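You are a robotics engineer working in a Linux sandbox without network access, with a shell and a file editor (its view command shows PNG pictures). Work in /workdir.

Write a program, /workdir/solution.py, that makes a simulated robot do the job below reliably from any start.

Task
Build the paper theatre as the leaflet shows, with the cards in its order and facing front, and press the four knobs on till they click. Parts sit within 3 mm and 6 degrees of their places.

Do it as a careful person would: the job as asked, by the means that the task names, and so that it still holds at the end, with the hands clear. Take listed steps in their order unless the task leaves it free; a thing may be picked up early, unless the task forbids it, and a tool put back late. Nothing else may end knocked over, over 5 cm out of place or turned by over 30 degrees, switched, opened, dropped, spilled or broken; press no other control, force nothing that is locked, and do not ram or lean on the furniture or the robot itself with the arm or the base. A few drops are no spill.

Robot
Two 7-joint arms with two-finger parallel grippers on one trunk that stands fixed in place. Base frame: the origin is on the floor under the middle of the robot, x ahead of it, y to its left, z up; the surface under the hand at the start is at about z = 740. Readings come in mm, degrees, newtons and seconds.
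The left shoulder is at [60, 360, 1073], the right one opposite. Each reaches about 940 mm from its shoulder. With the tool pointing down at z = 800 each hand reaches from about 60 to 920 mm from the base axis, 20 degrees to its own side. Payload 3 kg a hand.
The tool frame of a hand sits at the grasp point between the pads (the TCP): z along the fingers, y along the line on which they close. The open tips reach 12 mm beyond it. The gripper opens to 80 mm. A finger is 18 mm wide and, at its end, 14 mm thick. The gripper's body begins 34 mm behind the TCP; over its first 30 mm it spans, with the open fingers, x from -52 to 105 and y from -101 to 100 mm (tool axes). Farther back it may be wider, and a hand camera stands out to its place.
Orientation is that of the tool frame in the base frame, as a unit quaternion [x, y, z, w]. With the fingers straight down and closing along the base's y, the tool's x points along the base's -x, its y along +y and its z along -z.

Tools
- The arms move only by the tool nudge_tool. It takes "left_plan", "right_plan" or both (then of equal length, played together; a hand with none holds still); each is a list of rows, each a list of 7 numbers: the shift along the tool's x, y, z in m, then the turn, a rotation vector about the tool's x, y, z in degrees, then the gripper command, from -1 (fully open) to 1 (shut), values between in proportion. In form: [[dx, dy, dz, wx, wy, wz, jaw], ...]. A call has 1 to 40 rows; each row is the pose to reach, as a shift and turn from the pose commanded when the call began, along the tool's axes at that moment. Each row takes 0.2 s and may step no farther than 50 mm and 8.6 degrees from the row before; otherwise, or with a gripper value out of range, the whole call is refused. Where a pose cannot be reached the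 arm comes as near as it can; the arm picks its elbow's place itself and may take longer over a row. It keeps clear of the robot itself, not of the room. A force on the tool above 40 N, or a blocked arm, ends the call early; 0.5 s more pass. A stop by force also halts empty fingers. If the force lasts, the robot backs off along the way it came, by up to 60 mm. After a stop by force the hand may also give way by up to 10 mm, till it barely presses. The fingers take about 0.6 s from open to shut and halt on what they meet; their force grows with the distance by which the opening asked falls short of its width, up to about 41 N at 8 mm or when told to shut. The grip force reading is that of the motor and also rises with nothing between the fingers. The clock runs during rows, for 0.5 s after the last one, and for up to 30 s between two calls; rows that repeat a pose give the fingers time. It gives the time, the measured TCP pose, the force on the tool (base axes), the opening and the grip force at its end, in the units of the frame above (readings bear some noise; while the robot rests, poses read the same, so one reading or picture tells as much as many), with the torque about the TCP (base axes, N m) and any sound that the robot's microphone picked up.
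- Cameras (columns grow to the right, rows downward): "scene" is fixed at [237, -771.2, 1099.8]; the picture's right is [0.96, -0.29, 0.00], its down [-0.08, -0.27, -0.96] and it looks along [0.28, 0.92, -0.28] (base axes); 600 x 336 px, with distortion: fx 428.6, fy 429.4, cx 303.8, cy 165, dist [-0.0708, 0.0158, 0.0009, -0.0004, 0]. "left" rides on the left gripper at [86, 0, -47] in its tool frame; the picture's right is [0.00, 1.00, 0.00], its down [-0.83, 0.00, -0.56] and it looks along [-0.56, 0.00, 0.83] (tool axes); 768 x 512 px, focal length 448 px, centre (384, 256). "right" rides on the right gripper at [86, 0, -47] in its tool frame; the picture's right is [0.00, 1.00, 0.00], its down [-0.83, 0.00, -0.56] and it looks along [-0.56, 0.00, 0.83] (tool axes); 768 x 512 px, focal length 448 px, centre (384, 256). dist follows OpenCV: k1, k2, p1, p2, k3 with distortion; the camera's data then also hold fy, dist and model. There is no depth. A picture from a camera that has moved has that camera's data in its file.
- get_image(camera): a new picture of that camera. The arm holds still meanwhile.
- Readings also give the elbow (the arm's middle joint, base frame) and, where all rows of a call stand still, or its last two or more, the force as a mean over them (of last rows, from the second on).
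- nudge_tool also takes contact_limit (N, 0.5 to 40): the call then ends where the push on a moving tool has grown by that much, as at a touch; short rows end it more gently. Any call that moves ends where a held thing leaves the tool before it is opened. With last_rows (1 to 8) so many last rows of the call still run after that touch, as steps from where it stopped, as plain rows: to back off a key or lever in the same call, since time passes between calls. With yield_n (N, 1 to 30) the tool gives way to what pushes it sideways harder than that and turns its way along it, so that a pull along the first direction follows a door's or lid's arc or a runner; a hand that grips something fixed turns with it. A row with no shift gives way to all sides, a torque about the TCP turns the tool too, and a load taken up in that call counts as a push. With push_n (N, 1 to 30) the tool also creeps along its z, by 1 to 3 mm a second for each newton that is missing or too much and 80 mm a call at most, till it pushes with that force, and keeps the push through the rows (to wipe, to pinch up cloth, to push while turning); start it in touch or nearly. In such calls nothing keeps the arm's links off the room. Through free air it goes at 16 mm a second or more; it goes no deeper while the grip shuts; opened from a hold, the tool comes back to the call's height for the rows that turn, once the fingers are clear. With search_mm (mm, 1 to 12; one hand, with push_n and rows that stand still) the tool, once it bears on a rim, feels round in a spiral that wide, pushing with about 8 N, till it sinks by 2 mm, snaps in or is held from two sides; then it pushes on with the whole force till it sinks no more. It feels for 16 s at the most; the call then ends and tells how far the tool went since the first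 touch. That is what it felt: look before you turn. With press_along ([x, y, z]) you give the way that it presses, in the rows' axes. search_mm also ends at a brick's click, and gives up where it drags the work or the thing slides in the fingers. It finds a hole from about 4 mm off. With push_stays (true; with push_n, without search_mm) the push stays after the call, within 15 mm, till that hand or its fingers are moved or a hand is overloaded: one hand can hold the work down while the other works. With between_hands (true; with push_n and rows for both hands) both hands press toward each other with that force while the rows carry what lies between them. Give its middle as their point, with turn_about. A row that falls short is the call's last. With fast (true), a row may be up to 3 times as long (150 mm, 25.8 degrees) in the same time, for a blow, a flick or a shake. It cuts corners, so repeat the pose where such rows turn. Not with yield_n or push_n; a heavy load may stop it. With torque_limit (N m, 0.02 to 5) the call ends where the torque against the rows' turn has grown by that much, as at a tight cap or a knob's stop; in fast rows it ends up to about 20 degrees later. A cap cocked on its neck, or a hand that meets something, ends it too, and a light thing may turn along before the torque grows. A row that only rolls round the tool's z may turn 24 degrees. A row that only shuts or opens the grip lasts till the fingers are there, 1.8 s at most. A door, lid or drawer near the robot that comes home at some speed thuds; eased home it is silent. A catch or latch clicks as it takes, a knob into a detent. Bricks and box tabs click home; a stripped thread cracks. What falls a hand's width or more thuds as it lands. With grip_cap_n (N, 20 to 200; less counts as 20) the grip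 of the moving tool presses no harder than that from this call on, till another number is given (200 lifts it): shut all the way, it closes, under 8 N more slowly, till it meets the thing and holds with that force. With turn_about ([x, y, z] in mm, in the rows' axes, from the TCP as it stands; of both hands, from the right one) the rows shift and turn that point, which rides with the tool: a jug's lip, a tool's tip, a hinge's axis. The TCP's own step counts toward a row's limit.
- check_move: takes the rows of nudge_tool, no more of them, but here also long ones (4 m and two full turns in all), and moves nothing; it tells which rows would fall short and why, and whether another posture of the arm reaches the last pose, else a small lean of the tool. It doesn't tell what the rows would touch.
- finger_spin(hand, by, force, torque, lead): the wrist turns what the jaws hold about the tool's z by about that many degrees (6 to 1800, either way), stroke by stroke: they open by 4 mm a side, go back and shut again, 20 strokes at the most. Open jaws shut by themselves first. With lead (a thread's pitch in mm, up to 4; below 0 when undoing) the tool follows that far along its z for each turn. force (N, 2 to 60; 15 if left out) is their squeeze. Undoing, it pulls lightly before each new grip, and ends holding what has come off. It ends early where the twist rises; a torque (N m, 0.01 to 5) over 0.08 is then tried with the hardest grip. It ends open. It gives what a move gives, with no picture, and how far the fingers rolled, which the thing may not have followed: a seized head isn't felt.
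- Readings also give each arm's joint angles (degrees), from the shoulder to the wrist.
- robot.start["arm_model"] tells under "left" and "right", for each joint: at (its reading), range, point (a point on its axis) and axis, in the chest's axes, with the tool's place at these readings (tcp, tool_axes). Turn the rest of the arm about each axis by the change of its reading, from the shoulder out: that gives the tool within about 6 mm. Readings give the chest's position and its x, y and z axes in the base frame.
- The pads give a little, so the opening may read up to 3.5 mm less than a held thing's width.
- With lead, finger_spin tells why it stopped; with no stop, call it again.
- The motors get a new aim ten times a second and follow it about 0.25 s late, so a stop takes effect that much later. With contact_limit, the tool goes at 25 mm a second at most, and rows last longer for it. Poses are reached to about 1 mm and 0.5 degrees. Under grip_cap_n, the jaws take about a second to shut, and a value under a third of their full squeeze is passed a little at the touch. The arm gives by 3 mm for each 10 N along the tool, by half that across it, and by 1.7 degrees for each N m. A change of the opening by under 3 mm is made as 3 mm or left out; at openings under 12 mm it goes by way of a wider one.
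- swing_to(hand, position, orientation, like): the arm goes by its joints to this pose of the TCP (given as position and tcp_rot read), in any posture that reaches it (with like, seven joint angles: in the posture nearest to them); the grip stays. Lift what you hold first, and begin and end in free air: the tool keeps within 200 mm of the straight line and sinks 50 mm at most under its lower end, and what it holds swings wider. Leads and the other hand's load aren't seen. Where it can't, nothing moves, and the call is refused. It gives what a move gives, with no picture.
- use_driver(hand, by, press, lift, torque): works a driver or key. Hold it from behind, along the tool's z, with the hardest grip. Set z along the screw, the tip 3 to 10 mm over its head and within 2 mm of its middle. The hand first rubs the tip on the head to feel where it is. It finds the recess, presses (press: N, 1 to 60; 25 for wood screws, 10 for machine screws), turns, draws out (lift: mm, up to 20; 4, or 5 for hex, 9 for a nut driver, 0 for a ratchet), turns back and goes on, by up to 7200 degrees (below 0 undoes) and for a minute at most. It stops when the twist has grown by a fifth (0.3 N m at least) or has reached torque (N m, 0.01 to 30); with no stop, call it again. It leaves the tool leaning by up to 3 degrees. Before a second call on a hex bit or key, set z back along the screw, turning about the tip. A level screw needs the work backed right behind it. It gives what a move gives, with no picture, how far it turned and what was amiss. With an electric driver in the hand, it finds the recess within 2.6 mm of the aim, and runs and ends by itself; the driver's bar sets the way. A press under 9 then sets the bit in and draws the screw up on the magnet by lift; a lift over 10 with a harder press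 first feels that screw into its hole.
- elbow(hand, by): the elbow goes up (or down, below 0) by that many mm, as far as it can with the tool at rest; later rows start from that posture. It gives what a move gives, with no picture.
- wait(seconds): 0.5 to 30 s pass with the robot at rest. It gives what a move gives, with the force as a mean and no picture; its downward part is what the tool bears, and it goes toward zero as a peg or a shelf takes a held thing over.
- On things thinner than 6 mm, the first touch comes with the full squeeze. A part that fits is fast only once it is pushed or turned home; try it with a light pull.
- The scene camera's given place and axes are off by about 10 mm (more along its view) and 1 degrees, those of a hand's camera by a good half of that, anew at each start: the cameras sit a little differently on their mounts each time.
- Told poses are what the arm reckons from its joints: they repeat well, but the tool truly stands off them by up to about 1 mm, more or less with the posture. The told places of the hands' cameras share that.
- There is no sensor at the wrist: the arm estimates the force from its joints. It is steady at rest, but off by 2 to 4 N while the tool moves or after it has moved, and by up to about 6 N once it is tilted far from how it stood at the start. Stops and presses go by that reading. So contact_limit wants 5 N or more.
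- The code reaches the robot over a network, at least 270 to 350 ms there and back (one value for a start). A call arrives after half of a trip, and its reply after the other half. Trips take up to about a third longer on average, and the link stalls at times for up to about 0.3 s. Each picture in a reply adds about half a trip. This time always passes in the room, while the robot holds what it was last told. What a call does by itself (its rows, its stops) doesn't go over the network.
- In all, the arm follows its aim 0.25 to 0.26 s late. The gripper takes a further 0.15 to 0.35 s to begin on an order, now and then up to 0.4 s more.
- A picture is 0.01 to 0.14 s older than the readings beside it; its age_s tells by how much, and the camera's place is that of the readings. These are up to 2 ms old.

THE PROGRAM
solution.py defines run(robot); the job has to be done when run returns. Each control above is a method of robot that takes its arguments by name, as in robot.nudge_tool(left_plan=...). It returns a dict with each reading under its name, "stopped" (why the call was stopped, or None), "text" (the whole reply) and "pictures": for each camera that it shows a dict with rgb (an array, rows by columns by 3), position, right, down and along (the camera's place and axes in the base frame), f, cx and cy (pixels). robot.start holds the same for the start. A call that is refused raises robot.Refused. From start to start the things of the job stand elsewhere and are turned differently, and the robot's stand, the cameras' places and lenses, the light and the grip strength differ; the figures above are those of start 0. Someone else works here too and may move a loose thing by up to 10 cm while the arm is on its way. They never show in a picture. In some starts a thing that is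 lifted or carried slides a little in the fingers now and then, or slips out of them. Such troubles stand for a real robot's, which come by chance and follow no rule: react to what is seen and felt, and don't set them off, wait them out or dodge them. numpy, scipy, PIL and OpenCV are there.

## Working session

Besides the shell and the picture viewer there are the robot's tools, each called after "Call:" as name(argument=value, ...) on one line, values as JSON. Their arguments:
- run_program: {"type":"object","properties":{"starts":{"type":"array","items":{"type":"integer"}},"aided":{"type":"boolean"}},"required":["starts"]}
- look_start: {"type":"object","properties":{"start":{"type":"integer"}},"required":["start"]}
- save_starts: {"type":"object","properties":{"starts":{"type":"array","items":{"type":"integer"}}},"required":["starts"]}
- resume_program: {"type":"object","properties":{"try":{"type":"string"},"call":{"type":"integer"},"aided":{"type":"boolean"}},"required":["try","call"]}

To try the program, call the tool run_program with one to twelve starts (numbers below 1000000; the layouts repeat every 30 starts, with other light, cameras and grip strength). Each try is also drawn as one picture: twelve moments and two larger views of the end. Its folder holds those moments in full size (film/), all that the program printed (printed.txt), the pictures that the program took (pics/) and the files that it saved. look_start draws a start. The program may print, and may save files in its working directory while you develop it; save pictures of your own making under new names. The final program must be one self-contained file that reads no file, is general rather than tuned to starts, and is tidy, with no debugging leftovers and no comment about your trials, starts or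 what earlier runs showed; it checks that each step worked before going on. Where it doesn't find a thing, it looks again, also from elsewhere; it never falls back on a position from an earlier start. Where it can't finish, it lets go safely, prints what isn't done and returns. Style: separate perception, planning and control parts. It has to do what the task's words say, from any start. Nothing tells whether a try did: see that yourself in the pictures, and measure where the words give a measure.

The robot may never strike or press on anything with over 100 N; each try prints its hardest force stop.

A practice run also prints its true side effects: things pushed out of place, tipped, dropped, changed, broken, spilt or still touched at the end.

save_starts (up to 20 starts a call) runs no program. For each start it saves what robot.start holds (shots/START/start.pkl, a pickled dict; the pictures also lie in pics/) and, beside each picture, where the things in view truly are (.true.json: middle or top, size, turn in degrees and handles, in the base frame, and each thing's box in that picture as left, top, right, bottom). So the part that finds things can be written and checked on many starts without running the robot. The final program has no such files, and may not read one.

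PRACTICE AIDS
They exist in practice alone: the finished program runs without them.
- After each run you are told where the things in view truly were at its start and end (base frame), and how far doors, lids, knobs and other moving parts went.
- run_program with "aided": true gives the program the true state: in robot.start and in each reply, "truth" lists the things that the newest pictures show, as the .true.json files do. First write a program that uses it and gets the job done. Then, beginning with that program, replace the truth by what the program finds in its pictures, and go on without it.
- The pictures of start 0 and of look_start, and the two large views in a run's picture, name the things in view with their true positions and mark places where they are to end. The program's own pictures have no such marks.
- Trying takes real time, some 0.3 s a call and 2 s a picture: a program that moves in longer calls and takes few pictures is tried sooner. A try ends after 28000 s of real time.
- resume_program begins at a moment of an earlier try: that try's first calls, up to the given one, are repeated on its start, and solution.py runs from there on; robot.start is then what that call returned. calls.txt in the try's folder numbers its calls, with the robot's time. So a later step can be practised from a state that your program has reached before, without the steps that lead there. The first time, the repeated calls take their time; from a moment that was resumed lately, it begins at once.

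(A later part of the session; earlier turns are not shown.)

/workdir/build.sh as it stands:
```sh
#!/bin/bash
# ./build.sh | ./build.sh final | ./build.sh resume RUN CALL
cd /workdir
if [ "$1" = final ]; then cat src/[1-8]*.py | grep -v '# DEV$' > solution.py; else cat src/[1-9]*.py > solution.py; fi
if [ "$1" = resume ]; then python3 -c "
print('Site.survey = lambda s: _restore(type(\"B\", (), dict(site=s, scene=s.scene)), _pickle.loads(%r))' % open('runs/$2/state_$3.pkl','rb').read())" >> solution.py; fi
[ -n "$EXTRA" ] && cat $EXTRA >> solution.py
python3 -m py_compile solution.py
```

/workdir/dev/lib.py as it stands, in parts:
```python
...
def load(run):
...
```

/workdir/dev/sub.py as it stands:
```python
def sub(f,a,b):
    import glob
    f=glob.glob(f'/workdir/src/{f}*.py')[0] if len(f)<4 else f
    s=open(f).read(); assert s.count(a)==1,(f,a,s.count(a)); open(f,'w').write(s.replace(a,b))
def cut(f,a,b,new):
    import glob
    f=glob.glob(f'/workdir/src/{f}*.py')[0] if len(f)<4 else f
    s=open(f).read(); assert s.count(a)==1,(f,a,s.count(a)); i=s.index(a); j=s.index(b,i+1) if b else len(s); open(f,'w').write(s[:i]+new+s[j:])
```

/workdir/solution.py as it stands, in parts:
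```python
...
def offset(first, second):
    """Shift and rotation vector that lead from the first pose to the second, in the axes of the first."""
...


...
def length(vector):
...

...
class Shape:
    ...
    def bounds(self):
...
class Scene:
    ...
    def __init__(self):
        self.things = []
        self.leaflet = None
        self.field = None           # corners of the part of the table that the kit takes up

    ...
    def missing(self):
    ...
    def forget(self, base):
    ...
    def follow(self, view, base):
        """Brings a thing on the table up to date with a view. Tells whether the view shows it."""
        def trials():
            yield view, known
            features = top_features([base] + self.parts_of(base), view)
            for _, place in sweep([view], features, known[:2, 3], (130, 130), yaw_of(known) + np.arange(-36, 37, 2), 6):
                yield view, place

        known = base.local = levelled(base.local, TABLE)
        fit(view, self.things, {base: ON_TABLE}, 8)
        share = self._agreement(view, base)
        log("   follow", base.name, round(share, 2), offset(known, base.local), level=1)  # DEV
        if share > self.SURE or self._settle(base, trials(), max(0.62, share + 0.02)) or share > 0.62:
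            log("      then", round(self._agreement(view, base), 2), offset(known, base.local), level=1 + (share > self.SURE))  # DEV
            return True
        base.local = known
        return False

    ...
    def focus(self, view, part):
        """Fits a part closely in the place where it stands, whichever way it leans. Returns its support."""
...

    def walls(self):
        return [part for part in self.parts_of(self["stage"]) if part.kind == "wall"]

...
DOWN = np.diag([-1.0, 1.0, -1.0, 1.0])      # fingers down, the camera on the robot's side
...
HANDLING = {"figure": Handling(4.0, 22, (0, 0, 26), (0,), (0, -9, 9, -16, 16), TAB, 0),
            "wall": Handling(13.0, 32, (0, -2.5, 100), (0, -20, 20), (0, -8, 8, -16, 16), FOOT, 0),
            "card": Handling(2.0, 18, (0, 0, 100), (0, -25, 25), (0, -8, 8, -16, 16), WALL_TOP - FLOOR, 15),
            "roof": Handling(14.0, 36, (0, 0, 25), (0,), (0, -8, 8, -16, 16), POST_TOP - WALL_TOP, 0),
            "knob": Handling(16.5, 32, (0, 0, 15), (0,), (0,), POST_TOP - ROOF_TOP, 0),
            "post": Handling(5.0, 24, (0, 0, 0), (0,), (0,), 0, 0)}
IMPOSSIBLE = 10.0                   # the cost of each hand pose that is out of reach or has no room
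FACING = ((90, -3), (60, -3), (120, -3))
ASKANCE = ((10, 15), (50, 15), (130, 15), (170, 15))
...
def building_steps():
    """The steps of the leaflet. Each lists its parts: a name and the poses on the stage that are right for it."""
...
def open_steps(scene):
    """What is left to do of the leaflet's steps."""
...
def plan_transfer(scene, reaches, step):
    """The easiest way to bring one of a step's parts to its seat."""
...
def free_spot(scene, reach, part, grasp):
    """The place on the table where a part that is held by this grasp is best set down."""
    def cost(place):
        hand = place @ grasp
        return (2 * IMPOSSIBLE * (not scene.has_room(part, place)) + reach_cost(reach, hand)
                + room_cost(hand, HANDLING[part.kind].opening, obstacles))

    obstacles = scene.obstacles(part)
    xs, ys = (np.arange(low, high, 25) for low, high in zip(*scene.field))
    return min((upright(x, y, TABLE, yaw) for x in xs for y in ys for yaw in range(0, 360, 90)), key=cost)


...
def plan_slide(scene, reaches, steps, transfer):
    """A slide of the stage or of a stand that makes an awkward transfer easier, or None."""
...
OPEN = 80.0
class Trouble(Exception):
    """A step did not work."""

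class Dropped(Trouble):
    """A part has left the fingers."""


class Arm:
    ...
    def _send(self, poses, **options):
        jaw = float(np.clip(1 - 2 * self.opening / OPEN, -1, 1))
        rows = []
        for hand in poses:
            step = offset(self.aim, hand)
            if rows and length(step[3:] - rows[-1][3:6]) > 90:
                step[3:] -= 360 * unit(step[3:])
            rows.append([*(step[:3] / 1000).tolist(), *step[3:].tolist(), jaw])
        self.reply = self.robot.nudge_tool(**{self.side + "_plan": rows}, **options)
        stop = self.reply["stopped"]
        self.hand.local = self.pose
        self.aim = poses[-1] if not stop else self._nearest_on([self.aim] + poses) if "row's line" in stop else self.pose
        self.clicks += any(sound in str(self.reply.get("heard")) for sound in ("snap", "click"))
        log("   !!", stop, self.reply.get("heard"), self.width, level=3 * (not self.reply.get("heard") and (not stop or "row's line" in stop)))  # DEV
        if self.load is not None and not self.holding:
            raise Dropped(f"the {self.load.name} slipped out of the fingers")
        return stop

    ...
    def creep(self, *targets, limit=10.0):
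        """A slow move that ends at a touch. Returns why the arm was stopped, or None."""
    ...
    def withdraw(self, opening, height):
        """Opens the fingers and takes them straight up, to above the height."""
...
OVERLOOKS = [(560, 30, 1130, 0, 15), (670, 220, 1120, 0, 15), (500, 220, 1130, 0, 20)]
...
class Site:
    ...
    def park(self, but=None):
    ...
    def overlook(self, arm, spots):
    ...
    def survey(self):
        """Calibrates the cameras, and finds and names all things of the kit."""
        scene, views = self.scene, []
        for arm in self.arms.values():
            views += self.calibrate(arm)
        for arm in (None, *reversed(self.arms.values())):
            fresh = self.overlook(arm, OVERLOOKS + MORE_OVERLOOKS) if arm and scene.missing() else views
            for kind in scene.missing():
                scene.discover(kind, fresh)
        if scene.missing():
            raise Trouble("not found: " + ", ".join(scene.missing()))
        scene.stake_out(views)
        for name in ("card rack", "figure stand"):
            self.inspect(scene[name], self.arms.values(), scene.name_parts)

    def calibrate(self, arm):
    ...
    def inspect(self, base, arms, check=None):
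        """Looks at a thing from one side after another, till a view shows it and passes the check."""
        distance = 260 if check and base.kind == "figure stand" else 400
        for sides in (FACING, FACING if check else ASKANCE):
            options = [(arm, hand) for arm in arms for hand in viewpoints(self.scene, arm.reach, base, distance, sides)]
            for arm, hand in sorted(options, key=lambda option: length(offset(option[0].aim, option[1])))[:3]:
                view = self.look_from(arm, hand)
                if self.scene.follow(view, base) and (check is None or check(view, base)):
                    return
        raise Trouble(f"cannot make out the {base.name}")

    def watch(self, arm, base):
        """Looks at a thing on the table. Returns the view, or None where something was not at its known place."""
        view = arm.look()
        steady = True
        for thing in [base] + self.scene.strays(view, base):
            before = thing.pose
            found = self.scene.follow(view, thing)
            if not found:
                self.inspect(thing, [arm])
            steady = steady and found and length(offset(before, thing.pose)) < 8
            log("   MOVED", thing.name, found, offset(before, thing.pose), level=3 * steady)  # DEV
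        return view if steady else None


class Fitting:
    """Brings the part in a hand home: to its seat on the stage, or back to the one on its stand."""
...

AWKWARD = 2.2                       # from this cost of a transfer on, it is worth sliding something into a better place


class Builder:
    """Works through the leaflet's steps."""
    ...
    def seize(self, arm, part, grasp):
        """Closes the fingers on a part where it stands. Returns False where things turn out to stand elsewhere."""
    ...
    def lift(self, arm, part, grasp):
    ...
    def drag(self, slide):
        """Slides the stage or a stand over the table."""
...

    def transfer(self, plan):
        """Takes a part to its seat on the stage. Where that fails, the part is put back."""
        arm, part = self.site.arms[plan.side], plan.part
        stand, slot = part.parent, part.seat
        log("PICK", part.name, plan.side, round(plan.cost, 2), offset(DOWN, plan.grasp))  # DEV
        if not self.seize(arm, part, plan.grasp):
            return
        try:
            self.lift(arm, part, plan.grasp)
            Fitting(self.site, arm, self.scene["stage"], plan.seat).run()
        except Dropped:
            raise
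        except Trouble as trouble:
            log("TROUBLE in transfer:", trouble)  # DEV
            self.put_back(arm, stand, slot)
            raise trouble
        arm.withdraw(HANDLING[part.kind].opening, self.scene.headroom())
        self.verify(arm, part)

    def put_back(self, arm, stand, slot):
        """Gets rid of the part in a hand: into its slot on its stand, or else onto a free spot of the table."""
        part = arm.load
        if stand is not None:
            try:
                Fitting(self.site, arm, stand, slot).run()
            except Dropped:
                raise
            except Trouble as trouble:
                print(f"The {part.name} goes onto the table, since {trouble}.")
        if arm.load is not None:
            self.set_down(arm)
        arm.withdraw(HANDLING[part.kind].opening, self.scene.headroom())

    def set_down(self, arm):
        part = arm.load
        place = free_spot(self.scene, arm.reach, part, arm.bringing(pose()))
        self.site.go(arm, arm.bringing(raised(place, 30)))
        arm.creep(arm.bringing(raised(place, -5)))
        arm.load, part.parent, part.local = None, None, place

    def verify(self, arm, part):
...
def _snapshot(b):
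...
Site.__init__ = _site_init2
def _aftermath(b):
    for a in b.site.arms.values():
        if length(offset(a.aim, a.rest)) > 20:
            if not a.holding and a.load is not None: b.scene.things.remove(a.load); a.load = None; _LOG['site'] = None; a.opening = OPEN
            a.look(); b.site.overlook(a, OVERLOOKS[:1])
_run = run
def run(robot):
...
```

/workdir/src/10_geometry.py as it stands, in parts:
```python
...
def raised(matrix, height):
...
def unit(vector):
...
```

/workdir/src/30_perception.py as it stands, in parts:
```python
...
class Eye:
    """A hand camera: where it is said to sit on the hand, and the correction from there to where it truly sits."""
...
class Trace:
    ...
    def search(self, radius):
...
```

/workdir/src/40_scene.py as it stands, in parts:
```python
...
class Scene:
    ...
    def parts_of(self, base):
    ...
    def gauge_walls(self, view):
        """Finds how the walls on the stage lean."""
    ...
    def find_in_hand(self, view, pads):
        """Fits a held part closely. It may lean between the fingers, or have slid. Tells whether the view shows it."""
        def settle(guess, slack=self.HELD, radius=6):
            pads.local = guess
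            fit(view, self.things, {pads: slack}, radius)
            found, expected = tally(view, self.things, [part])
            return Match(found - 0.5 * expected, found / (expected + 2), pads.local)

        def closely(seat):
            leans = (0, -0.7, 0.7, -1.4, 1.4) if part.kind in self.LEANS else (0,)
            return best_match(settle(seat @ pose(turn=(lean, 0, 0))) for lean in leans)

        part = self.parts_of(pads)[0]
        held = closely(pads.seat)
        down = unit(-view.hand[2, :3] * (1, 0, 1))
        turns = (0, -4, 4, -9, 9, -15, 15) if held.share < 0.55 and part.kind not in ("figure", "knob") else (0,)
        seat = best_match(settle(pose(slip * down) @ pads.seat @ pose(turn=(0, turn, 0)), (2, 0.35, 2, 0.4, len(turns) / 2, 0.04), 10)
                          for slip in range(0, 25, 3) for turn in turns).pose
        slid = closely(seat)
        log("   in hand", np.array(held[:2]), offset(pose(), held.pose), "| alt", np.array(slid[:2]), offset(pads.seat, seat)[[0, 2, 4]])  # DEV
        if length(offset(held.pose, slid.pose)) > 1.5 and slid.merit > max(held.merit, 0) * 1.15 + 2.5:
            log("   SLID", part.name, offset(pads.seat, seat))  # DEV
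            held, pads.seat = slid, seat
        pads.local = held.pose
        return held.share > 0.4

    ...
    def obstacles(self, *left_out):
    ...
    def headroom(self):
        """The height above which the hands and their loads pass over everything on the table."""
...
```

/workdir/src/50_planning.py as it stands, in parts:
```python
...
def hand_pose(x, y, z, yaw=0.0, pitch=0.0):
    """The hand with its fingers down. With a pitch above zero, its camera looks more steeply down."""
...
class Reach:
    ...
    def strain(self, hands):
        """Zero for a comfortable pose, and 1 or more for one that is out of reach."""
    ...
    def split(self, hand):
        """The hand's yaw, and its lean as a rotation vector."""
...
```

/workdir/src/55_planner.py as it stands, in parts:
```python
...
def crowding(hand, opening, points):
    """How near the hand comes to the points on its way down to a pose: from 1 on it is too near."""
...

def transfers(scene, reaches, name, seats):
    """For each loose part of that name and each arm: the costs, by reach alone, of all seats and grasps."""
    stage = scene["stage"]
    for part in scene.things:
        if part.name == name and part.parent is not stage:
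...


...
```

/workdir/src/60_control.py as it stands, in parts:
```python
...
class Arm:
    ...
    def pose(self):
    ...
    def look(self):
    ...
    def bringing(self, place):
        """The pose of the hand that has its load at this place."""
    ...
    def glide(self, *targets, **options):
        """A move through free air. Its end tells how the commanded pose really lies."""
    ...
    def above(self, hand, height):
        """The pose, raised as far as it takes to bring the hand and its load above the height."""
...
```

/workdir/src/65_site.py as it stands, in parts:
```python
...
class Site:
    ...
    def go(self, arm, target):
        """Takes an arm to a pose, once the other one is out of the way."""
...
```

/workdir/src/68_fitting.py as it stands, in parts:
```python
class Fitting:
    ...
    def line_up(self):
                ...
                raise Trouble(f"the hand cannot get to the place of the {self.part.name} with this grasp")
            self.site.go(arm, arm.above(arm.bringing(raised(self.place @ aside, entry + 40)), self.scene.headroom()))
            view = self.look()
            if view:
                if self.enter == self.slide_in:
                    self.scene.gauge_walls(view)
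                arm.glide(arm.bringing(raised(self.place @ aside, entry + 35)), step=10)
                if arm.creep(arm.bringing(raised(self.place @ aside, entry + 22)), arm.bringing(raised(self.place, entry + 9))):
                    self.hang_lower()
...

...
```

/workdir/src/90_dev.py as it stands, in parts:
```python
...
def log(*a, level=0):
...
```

```bash
cd /workdir; cat dev/lib.py | head -60; cat dev/ov.py | head -40
```

```text
import glob,json,pickle,sys,time,os
os.environ.setdefault('OPENBLAS_NUM_THREADS','1')
for _f in sorted(glob.glob('/workdir/src/[1-8]*.py')): exec(compile(open(_f).read(),_f,'exec'))
from scipy.spatial.transform import Rotation as Rot
def reading(d,h):
    M=np.eye(4); M[:3,:3]=Rot.from_quat(d[h+'_tcp_rot']).as_matrix(); M[:3,3]=d[h+'_position']; return M
def truth(s):
    th={}
    for c in ['scene','left','right']:
        for t in json.load(open(f'/workdir/shots/{s%30}/pics/000_{c}.true.json'))['things']: th[(t['name'],tuple(t['centre']))]=t
    L=list(th.values()); g=lambda n:[t for t in L if t['name']==n]
    P=lambda t,z=740:upright(t['centre'][0],t['centre'][1],z,t['yaw'])
    o={'stage':P(g('theatre stage')[0]),'roof':P(g('theatre roof')[0])}
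    o['card rack']=P(g('mountain card')[0])@pose((0,-42,0))
    w=g('side wall'); c=(np.array(w[0]['centre'])+w[1]['centre'])/2; o['wall stand']=upright(c[0],c[1],740,w[0]['yaw'])
    o['figure stand']=P(g('tree figure')[0])@pose((-55,0,0))
    o['knob strip']=P(g('roof knob')[0])@pose((67.5,0,0))
    return o
def overlay(view,things,world,sc=2,rot=True):
    im=cv2.resize(np.clip(view.rgb,0,255).astype(np.uint8)[:,:,::-1],None,fx=sc,fy=sc,interpolation=cv2.INTER_CUBIC)
    for t in things:
        tr=Trace(view,t,world).search(2.5)
        ok=((np.abs(tr.places)<1)&(tr.strengths>0.1)).any(1)
        for q,o in zip(tr.pixels,ok): cv2.circle(im,tuple(np.round((q+.5)*sc-.5).astype(int)),1,(255,0,0) if o else (0,0,255),-1)
    return cv2.rotate(im,cv2.ROTATE_180) if rot else im
np.set_printoptions(precision=2,suppress=True,linewidth=200)
def load(run):
    f=open(glob.glob(f'/workdir/runs/{run}')[0]+'/rec.pkl','rb'); out=[]
    while True:
        try: n,kw,r=pickle.load(f)
        except Exception: break
        out.append((n,kw,r))
    return out
def decode(p):
    return {**p,'rgb':cv2.imdecode(p['rgb'],1)}
def views_of(run):
    rec=load(run); eyes={'left':Eye(),'right':Eye()}; last=rec[0][2]; out=[]
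    for i,(n,kw,r) in enumerate(rec):
        if 'left_position' in r: last=r
        if n=='get_image':
            h=kw['camera']; v=View(decode(r['pictures'][h]),eyes[h],last[h+'_width']); v.side=h; v.n=i; v.truth=r.get('truth'); out.append(v)
    return out
def montage(ims,cols,out='/tmp/m.png',sc=1):
    ims=[cv2.resize(i,None,fx=sc,fy=sc,interpolation=cv2.INTER_AREA) for i in ims]
    h=max(i.shape[0] for i in ims);w=max(i.shape[1] for i in ims); rows=(len(ims)+cols-1)//cols
    M=np.zeros((rows*h,cols*w,3),np.uint8)
    for k,i in enumerate(ims): M[k//cols*h:k//cols*h+i.shape[0],k%cols*w:k%cols*w+i.shape[1]]=i
    cv2.imwrite(out,M)
LEVEL=[int(os.environ.get('LV',0))]
_LOG={'n':0}
def log(*a,level=0):
    if level<=LEVEL[0]: print(f"[{_LOG['n']}]",*a)
def cal_views(run):
    V=views_of(run); import re
    for l in open(glob.glob(f'/workdir/runs/{run}')[0]+'/log.txt'):
        m=re.search(r'calibrated (\w+) \[(.*?)\]',l)
        if m:
            c=np.array(m[2].split(),float)
            for v in V:
                if v.side==m[1]: v.eye.correction=pose(c[:3],c[3:])
from lib import *
# ov.py run cols scale n[:base] ... : overlay after following
rec=load(sys.argv[1]); L=looks(sys.argv[1]); ims=[]
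for a in sys.argv[4:]:
    n,*name=a.split(':'); sc,v,pads=situation(rec,L[int(n)])
    b=sc[name[0].replace('_',' ')] if name and name[0] else min(sc.bases(),key=lambda b:length(apply(b.pose,b.shape.patches)[:,:2]-v.hand[:2,3]).min())
    if name!=['']:
        sc.follow(v,b)
        if sc.parts_of(pads): sc.find_in_hand(v,pads)
        print(n,[(p.name,offset(p.seat,p.local)[[0,1,3]].round(1).tolist()) for p in sc.parts_of(b)])
    im=overlay(v,sc.things,sc.things).copy(); cv2.putText(im,n,(5,45),0,1.5,(0,0,255),3); ims.append(im)
montage(ims,int(sys.argv[2]),sc=float(sys.argv[3])/2)
```

```bash
cd /workdir/dev; cat > t34.py <<'E'
from lib import *
rec=load(sys.argv[1])
for i in range(int(sys.argv[2]),int(sys.argv[3])):
    n,kw,r=rec[i]
    T=r.get('truth')
    if T:
        T=T['things'] if isinstance(T,dict) else T
        print(i,n[:5],[(t['name'][-9:],np.round(t['centre'],1).tolist(),t['yaw'],t.get('tilt')) for t in T if any(k in t['name'] for k in sys.argv[4:])])
E
python3 t34.py 017_start135 131 151 stage 'side wall' sky; python3 ov.py 017_start135 2 0.9 142 145 147: 150
```

```text
131 nudge [('tre stage', [672.0, -7.0, 809.0], 107.0, 0), ('side wall', [637.0, 51.0, 804.0], -73.0, 3), ('side wall', [676.0, -75.0, 804.0], 107.0, 3), ('sky card', [836.0, 200.0, 795.0], -97.0, 2)]
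132 get_i [('tre stage', [672.0, -7.0, 809.0], 107.0, 0), ('side wall', [637.0, 51.0, 804.0], -73.0, 3), ('side wall', [676.0, -75.0, 804.0], 107.0, 3), ('sky card', [836.0, 200.0, 795.0], -97.0, 2)]
133 nudge [('tre stage', [672.0, -7.0, 809.0], 107.0, 0), ('side wall', [637.0, 51.0, 804.0], -73.0, 3), ('side wall', [676.0, -75.0, 804.0], 107.0, 3), ('sky card', [836.0, 200.0, 795.0], -97.0, 2)]
134 nudge [('tre stage', [672.0, -7.0, 809.0], 107.0, 0), ('side wall', [637.0, 51.0, 804.0], -73.0, 3), ('side wall', [676.0, -75.0, 804.0], 107.0, 3), ('sky card', [836.0, 200.0, 795.0], -97.0, 2)]
135 get_i [('tre stage', [672.0, -7.0, 809.0], 107.0, 0), ('side wall', [637.0, 51.0, 804.0], -73.0, 3), ('side wall', [676.0, -75.0, 804.0], 107.0, 3), ('sky card', [836.0, 200.0, 795.0], -97.0, 2)]
136 nudge [('tre stage', [672.0, -7.0, 809.0], 107.0, 0), ('side wall', [637.0, 51.0, 804.0], -73.0, 3), ('side wall', [676.0, -75.0, 804.0], 107.0, 3), ('sky card', [836.0, 200.0, 795.0], -97.0, 2)]
137 get_i [('tre stage', [672.0, -7.0, 809.0], 107.0, 0), ('side wall', [637.0, 51.0, 804.0], -73.0, 3), ('side wall', [676.0, -75.0, 804.0], 107.0, 3), ('sky card', [836.0, 200.0, 795.0], -97.0, 2)]
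138 nudge [('tre stage', [672.0, -7.0, 809.0], 107.0, 0), ('side wall', [637.0, 51.0, 804.0], -73.0, 3), ('side wall', [676.0, -75.0, 804.0], 107.0, 3), ('sky card', [836.0, 200.0, 795.0], -97.0, 2)]
139 nudge [('tre stage', [672.0, -7.0, 809.0], 107.0, 0), ('side wall', [637.0, 51.0, 804.0], -73.0, 3), ('side wall', [676.0, -75.0, 804.0], 107.0, 3), ('sky card', [836.0, 200.0, 795.0], -97.0, 2)]
140 nudge [('tre stage', [672.0, -7.0, 809.0], 107.0, 0), ('side wall', [637.0, 51.0, 804.0], -73.0, 3), ('side wall', [676.0, -75.0, 804.0], 107.0, 3), ('sky card', [836.0, 199.0, 815.0], -97.0, 2)]
141 nudge [('tre stage', [672.0, -7.0, 809.0], 107.0, 0), ('side wall', [637.0, 51.0, 804.0], -73.0, 3), ('side wall', [676.0, -75.0, 804.0], 107.0, 3), ('sky card', [614.0, -25.0, 942.0], 107.0, 0)]
142 get_i [('tre stage', [672.0, -7.0, 809.0], 107.0, 0), ('side wall', [637.0, 51.0, 804.0], -73.0, 3), ('side wall', [676.0, -75.0, 804.0], 107.0, 3), ('sky card', [614.0, -25.0, 942.0], 107.0, 0)]
143 nudge [('tre stage', [672.0, -7.0, 809.0], 107.0, 0), ('side wall', [637.0, 51.0, 804.0], -73.0, 3), ('side wall', [676.0, -75.0, 804.0], 107.0, 3), ('sky card', [614.0, -26.0, 942.0], 107.0, 0)]
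144 nudge [('tre stage', [672.0, -7.0, 809.0], 107.0, 0), ('side wall', [637.0, 51.0, 804.0], -73.0, 3), ('side wall', [676.0, -75.0, 804.0], 107.0, 3), ('sky card', [614.0, -26.0, 916.0], 107.0, 0)]
145 get_i [('tre stage', [672.0, -7.0, 809.0], 107.0, 0), ('side wall', [637.0, 51.0, 804.0], -73.0, 3), ('side wall', [676.0, -75.0, 804.0], 107.0, 3), ('sky card', [614.0, -26.0, 916.0], 107.0, 0)]
146 nudge [('tre stage', [672.0, -7.0, 809.0], 107.0, 0), ('side wall', [637.0, 52.0, 804.0], -73.0, 2), ('side wall', [676.0, -75.0, 804.0], 107.0, 3), ('sky card', [612.0, -21.0, 904.0], 107.0, 6)]
147 get_i [('tre stage', [672.0, -7.0, 809.0], 107.0, 0), ('side wall', [637.0, 52.0, 804.0], -73.0, 2), ('side wall', [676.0, -75.0, 804.0], 107.0, 3), ('sky card', [613.0, -21.0, 904.0], 107.0, 6)]
148 nudge [('tre stage', [672.0, -7.0, 809.0], 107.0, 0), ('side wall', [637.0, 51.0, 804.0], -73.0, 2), ('side wall', [676.0, -75.0, 804.0], 107.0, 3), ('sky card', [612.0, -21.0, 918.0], 107.0, 6)]
149 nudge [('tre stage', [672.0, -7.0, 809.0], 107.0, 0), ('side wall', [637.0, 51.0, 804.0], -73.0, 2), ('side wall', [676.0, -75.0, 804.0], 107.0, 3), ('sky card', [612.0, -21.0, 948.0], 107.0, 6)]
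150 get_i [('tre stage', [672.0, -7.0, 809.0], 107.0, 0), ('side wall', [637.0, 51.0, 804.0], -73.0, 2), ('side wall', [676.0, -75.0, 804.0], 107.0, 3), ('sky card', [612.0, -21.0, 948.0], 107.0, 6)]
[0]    in hand [9.47 0.74] [ 1.03  0.2   0.51  0.14 -0.17 -0.01] | alt [14.91  0.91] [ 0.97  3.93 -0.36]
[0]    SLID sky [ 0.97  0.1   3.93  0.1  -0.36  0.01]
142 [('wall', [0.1, 0.0, 2.6]), ('wall', [0.2, 0.2, 2.6]), ('house', [0.1, 0.0, -0.1]), ('boat', [0.1, -0.0, -0.1]), ('tree', [-0.2, -0.0, -0.1])]
[0]    in hand [13.5   0.87] [ 0.94  0.11  3.95  0.08 -0.42  0.  ] | alt [13.47  0.87] [-0.03  0.07 -0.06]
145 [('wall', [0.0, -0.0, -0.1]), ('wall', [0.1, 0.2, 2.6]), ('house', [0.1, 0.0, -0.1]), ('boat', [0.1, -0.0, -0.1]), ('tree', [-0.2, -0.0, -0.1])]
[0]    in hand [3.58 0.58] [ 1.29  0.04  3.93  0.18 -0.22  0.01] | alt [4.68 0.61] [0.43 0.04 0.44]
150 [('wall', [0.0, -0.0, -0.1]), ('wall', [0.1, 0.2, 2.6]), ('house', [0.1, 0.0, -0.1]), ('boat', [0.1, -0.0, -0.1]), ('tree', [-0.2, -0.0, -0.1])]
```

View /tmp/m.png

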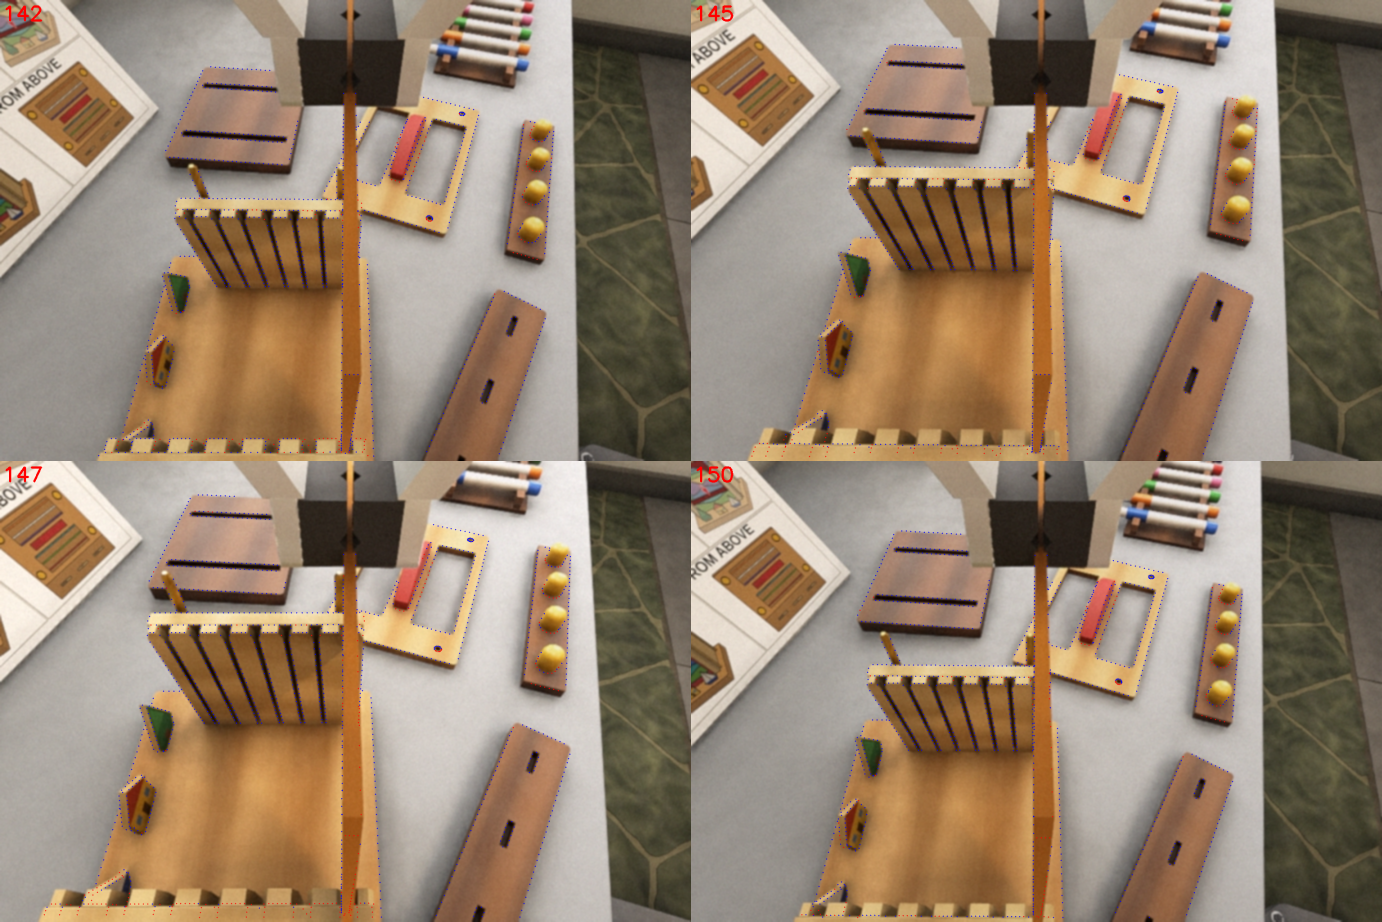

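```bash
cd /workdir/dev; cat > /tmp/e.py <<'E'
from sub import *
sub('55','''def transfers(scene''','''def stepping_back(scene, reach, hand):
    """A pose near this one from which the camera also sees what is now straight below it."""
    leaflet = scene.obstacles(*scene.things)
    hands = [pose(shift * unit(hand[:3, 0] * (1, 1, 0))) @ hand @ pose(turn=(0, pitch, 0)) for shift, pitch in ((80, 0), (40, 10), (0, 20))]
    return min(hands, key=lambda other: max(reach.strain(other), 0.3) + crowding(other, 0, leaflet))


def transfers(scene''')
sub('68','''            self.site.go(arm, arm.above(arm.bringing(raised(self.place @ aside, entry + 40)), self.scene.headroom()))
            view = self.look()
            if view:
                if self.enter == self.slide_in:
                    self.scene.gauge_walls(view)
                arm.glide(arm.bringing(raised(self.place @ aside, entry + 35)), step=10)
''','''            hand = arm.bringing(raised(self.place @ aside, entry + 40))
            loose = self.enter == self.slide_in and all(part.kind != "card" for part in self.scene.parts_of(self.base))
            self.site.go(arm, arm.above(stepping_back(self.scene, arm.reach, hand) if loose else hand, self.scene.headroom()))
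            view = self.look()
            if view:
                if loose:
                    self.scene.gauge_walls(view)
                arm.glide(arm.bringing(raised(self.place @ aside, entry + 35)), step=10)
''')
sub('40','held.share < 0.55 and part.kind','held.share < 0.7 and part.kind')
E
PYTHONPATH=. python3 /tmp/e.py; python3 - <<'E'
from lib import *
h=hand_pose(500,0,1000); 
for p in (0,20): print((h@pose(turn=(0,p,0))@Eye.MOUNT)[:3,2], (hand_pose(500,0,1000,0,p)@Eye.MOUNT)[:3,2])
E
grep -h "  walls" ../runs/01[67]*/log.txt | sed 's/np.float64//g; s/.*\] \[//; s/[(),]//g; s/\]//' | awk '{printf "%s/%s ", $1,$2} END{print ""}' | cut -c1-1200
```

```text
[ 0.56  0.   -0.83] [ 0.56  0.   -0.83]
[ 0.25  0.   -0.97] [ 0.25  0.   -0.97]
2.7/2.8 0.0/0.1 0.0/-0.0 0.0/0.0 0.4/0.1 0.2/0.1 0.2/0.1 2.4/2.7 0.1/0.2 0.1/0.0 0.0/0.0 0.0/0.1 -0.0/0.3 -0.0/0.1 2.8/2.5 0.1/0.0 0.1/0.1 0.3/0.0 0.1/0.0 0.0/0.1 0.1/0.1 0.0/0.1 0.3/0.0 -0.1/0.5 0.1/0.6 0.1/0.6 0.1/0.7 0.1/0.7 1.1/2.6 0.1/0.4 0.5/0.3 0.3/0.0 0.2/0.1 0.1/0.2 0.2/0.2 2.5/1.4 0.0/0.1 0.0/0.1 0.1/0.2 0.1/0.2 0.1/0.3 0.1/0.3 2.4/2.7 0.2/-0.0 0.1/0.0 0.3/0.0 -0.1/0.1 0.1/0.1 0.0/0.1 2.5/2.4 2.5/2.5 0.0/0.0 0.1/0.0 0.1/0.2 0.2/0.0 0.0/0.2 0.1/0.1 2.5/2.5 -0.0/0.0 -0.1/0.1 -0.1/0.1 -0.1/0.1 -0.0/0.2 -0.0/0.2 2.5/2.5 0.0/0.0 0.0/0.1 0.0/0.1 -0.0/0.1 -0.0/0.1 -0.0/0.1 -0.1/2.6 -0.2/2.5 -0.2/2.5 -0.2/2.5 -0.2/2.5 -0.2/2.3 -0.2/2.2 
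```

```bash
cd /workdir; cat > dev/st.py <<'E'
import glob,re,sys,collections,numpy as np
np.set_printoptions(precision=2,suppress=True)
K=lambda n:'figure' if n in('tree','house','boat') else n if n in('wall','roof','knob','stage','card','figure') else 'card'
D=collections.defaultdict(list)
for p in sys.argv[1:]:
  for f in glob.glob(f'/workdir/runs/{p}*/log.txt'):
    cur=None
    for l in open(f):
        w=l.split()
        if w[1]=='PICK': cur=K(w[2])
        if w[1]=='VERIFY': D['verify '+K(w[2])].append(float(w[3]))
        if w[1]=='focus': D['focus '+str(cur)].append(float(w[2]))
        if w[1]=='follow': D['follow '+w[2]].append(float(re.search(r' ([\d.]+) \[',l)[1]))
        if w[1]=='in': D['inhand '+cur].append(float(re.search(r'hand \[(.*?)\]',l)[1].split()[1]))
for k in sorted(D): print(k.ljust(14),len(D[k]),np.percentile(D[k],[0,2,10,50]))
E
python3 dev/st.py 017
```

```text
focus card     22 [0.79 0.8  0.84 0.92]
focus figure   12 [0.84 0.85 0.88 0.91]
focus knob     12 [0.9  0.9  0.9  0.92]
focus wall     9 [0.75 0.76 0.81 0.84]
follow card    51 [0.63 0.76 0.82 0.93]
follow figure  31 [0.57 0.63 0.73 0.9 ]
follow knob    24 [0.58 0.69 0.85 0.9 ]
follow roof    7 [0.88 0.88 0.9  0.93]
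follow sky     1 [0.01 0.01 0.01 0.01]
follow stage   234 [0.58 0.74 0.79 0.87]
follow wall    16 [0.64 0.69 0.82 0.86]
inhand card    62 [0.5  0.55 0.6  0.83]
inhand figure  47 [0.36 0.4  0.45 0.87]
inhand knob    32 [0.06 0.12 0.16 0.88]
inhand roof    9 [0.11 0.12 0.18 0.86]
inhand wall    24 [0.34 0.38 0.42 0.71]
verify card    21 [0.84 0.85 0.86 0.9 ]
verify figure  12 [0.68 0.71 0.83 0.86]
verify knob    12 [0.7  0.72 0.78 0.82]
verify roof    3 [0.93 0.93 0.93 0.95]
verify wall    8 [0.75 0.76 0.78 0.81]
```

```bash
cd /workdir/dev; cat > /tmp/e.py <<'E'
from sub import *
sub('60','''        self.reply = self.robot.nudge_tool(**{self.side + "_plan": rows}, **options)
''','''        try:
            self.reply = self.robot.nudge_tool(**{self.side + "_plan": rows}, **options)
        except self.robot.Refused as refusal:
            raise Trouble(f"a move was refused: {refusal}") from refusal
''')
sub('60','''            raise Dropped(f"the {self.load.name} slipped out of the fingers")
''','''            part, self.load = self.load, None
            raise Lost(part, "slipped out of the fingers")
''')
sub('60','''class Dropped(Trouble):
    """A part has left the fingers."""
''','''class Lost(Trouble):
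    """The place of a part is no longer known."""

    def __init__(self, part, reason):
        super().__init__(f"the {part.name} {reason}")
        self.part = part
''')
sub('40','''        self.leaflet = None
''','''        self.lost = []
        self.leaflet = None
''')
sub('40','''    def walls(self):''','''    def is_seated(self, view, part):
        share = self.focus(view, part)
        error = offset(part.seat, part.local)
        log("   VERIFY", part.name, round(share, 2), error)  # DEV
        return share > 0.55 and length(error[:3]) < 3 and length(error[3:]) < 6

    def walls(self):''')
sub('56','''    xs, ys = (np.arange(low, high, 25) for low, high in zip(*scene.field))
''','''    margin = part.shape.bounds[1][2] + 20           # should it topple, it stays on the table
    xs, ys = (np.arange(low + margin, high - margin, 25) for low, high in zip(*scene.field))
''')
cut('70','    def transfer(self',None,'''    def transfer(self, plan):
        """Takes a part to its seat on the stage. Where that fails, the part is put back."""
        arm, part, stage = self.site.arms[plan.side], plan.part, self.scene["stage"]
        stand, slot = part.parent, part.seat
        log("PICK", part.name, plan.side, round(plan.cost, 2), offset(DOWN, plan.grasp))  # DEV
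        if not self.seize(arm, part, plan.grasp):
            return
        try:
            self.lift(arm, part, plan.grasp)
            Fitting(self.site, arm, stage, plan.seat).run()
        except Trouble:
            if arm.load is not None:
                self.put_back(arm, stand, slot)
            raise
        arm.withdraw(HANDLING[part.kind].opening, self.scene.headroom())
        for wall in self.scene.walls() if part.kind == "card" else ():
            wall.local = wall.seat
        self.verify(arm, part)

    def put_back(self, arm, stand, slot):
        """Gets rid of the part in a hand: into its slot on its stand, or else onto a free spot of the table."""
        part = arm.load
        log("TROUBLE, putting back")  # DEV
        try:
            if stand is not None:
                Fitting(self.site, arm, stand, slot).run()
                arm.withdraw(HANDLING[part.kind].opening, self.scene.headroom())
        finally:
            if arm.load is not None:
                self.set_down(arm)

    def set_down(self, arm):
        part = arm.load
        place = free_spot(self.scene, arm.reach, part, arm.bringing(pose()))
        self.site.go(arm, arm.bringing(raised(place, 30)))
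        arm.creep(arm.bringing(raised(place, -5)))
        arm.load, part.parent, part.local = None, None, place
        arm.withdraw(HANDLING[part.kind].opening, self.scene.headroom())
        if part.kind != "roof":
            raise Lost(part, "had to be laid on the table")

    def verify(self, arm, part):
        """Makes sure that a part sits in its seat, if need be from other sides."""
        view, base = arm.look(), part.parent
        if not (self.scene.follow(view, base) and self.scene.is_seated(view, part)):
            if not self.site.inspect(base, self.site.arms.values(), lambda view, _: self.scene.is_seated(view, part)):
                raise Lost(part, "is not in its place")

    def advance(self, steps):
        """Does the next thing: brings a part to its seat, or makes room for that."""
        plan = plan_transfer(self.scene, self.site.reaches, steps[0])
        slide = plan.cost > AWKWARD and plan_slide(self.scene, self.site.reaches, steps, plan)
        if slide:
            self.drag(slide)
        elif plan.cost < IMPOSSIBLE:
            self.transfer(plan)
        else:
            raise Trouble(f"no arm can bring the {plan.part.name} to its place")

    def build(self):
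        self.site.survey()
        setbacks = 0
        for _ in range(60):
            steps = open_steps(self.scene)
            if not steps or setbacks > PATIENCE or self.scene.lost:
                return
            _snapshot(self)  # DEV
            try:
                self.advance(steps)
            except Trouble as trouble:
                print(f"Setback: {trouble}.")
                log("TROUBLE", trouble)  # DEV
                setbacks += 1
                if isinstance(trouble, Lost):
                    self.scene.forget(trouble.part)
                    self.scene.lost.append(trouble.part)
                    _aftermath(self)  # DEV
                self.free_hands()

    def free_hands(self):
        """Lets go of whatever the hands still hold."""
        for arm in self.site.arms.values():
            with contextlib.suppress(Trouble):
                if arm.load is not None:
                    self.set_down(arm)
                elif not arm.opening:
                    arm.withdraw(min(arm.width + 18, OPEN), self.scene.headroom())

    def undone(self):
        steps = building_steps() if "stage" in self.scene.missing() else open_steps(self.scene)
        return [name for step in steps for name, _ in step]


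def run(robot):
    builder = Builder(robot)
    try:
        builder.build()
    except Trouble as trouble:
        print(f"Cannot go on: {trouble}.")
    finally:
        builder.free_hands()
        with contextlib.suppress(Trouble):
            builder.site.park()
    print("Not done: " + ", ".join(builder.undone()) if builder.undone() else "The theatre is built.")
''')
sub('70','''into a better place
''','''into a better place
PATIENCE = 5                        # so many setbacks are put up with
''')
sub('65','''        """Looks at a thing from one side after another, till a view shows it and passes the check."""''',
'''        """Looks at a thing from one side after another. Tells whether a view shows it and passes the check."""''')
sub('65','''                    return
        raise Trouble(f"cannot make out the {base.name}")
''','''                    return True
        return False
''')
sub('65','''        distance = 260 if check and base.kind == "figure stand" else 400
        for sides in (FACING, FACING if check else ASKANCE):''','''        distance = 260 if check and base.kind == "figure stand" else 400
        for sides in (FACING, FACING if check and base.kind != "stage" else ASKANCE):''')
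sub('65','''            self.inspect(scene[name], self.arms.values(), scene.name_parts)
''','''            if not self.inspect(scene[name], self.arms.values(), scene.name_parts):
                raise Trouble(f"cannot tell the parts on the {name} apart")
''')
sub('65','''            if not found:
                self.inspect(thing, [arm])
''','''            if not found and not self.inspect(thing, [arm]):
                raise Trouble(f"cannot make out the {thing.name}")
''')
cut('90','def _aftermath','_run = run','''def _aftermath(b):
    for a in b.site.arms.values():
        if length(offset(a.aim, a.rest)) > 20:
            a.opening = OPEN; a.look(); b.site.overlook(a, OVERLOOKS[:1])
''')
E
PYTHONPATH=. python3 /tmp/e.py; cd ..; ./build.sh; grep -n Dropped solution.py
```

```text
(no output)
```

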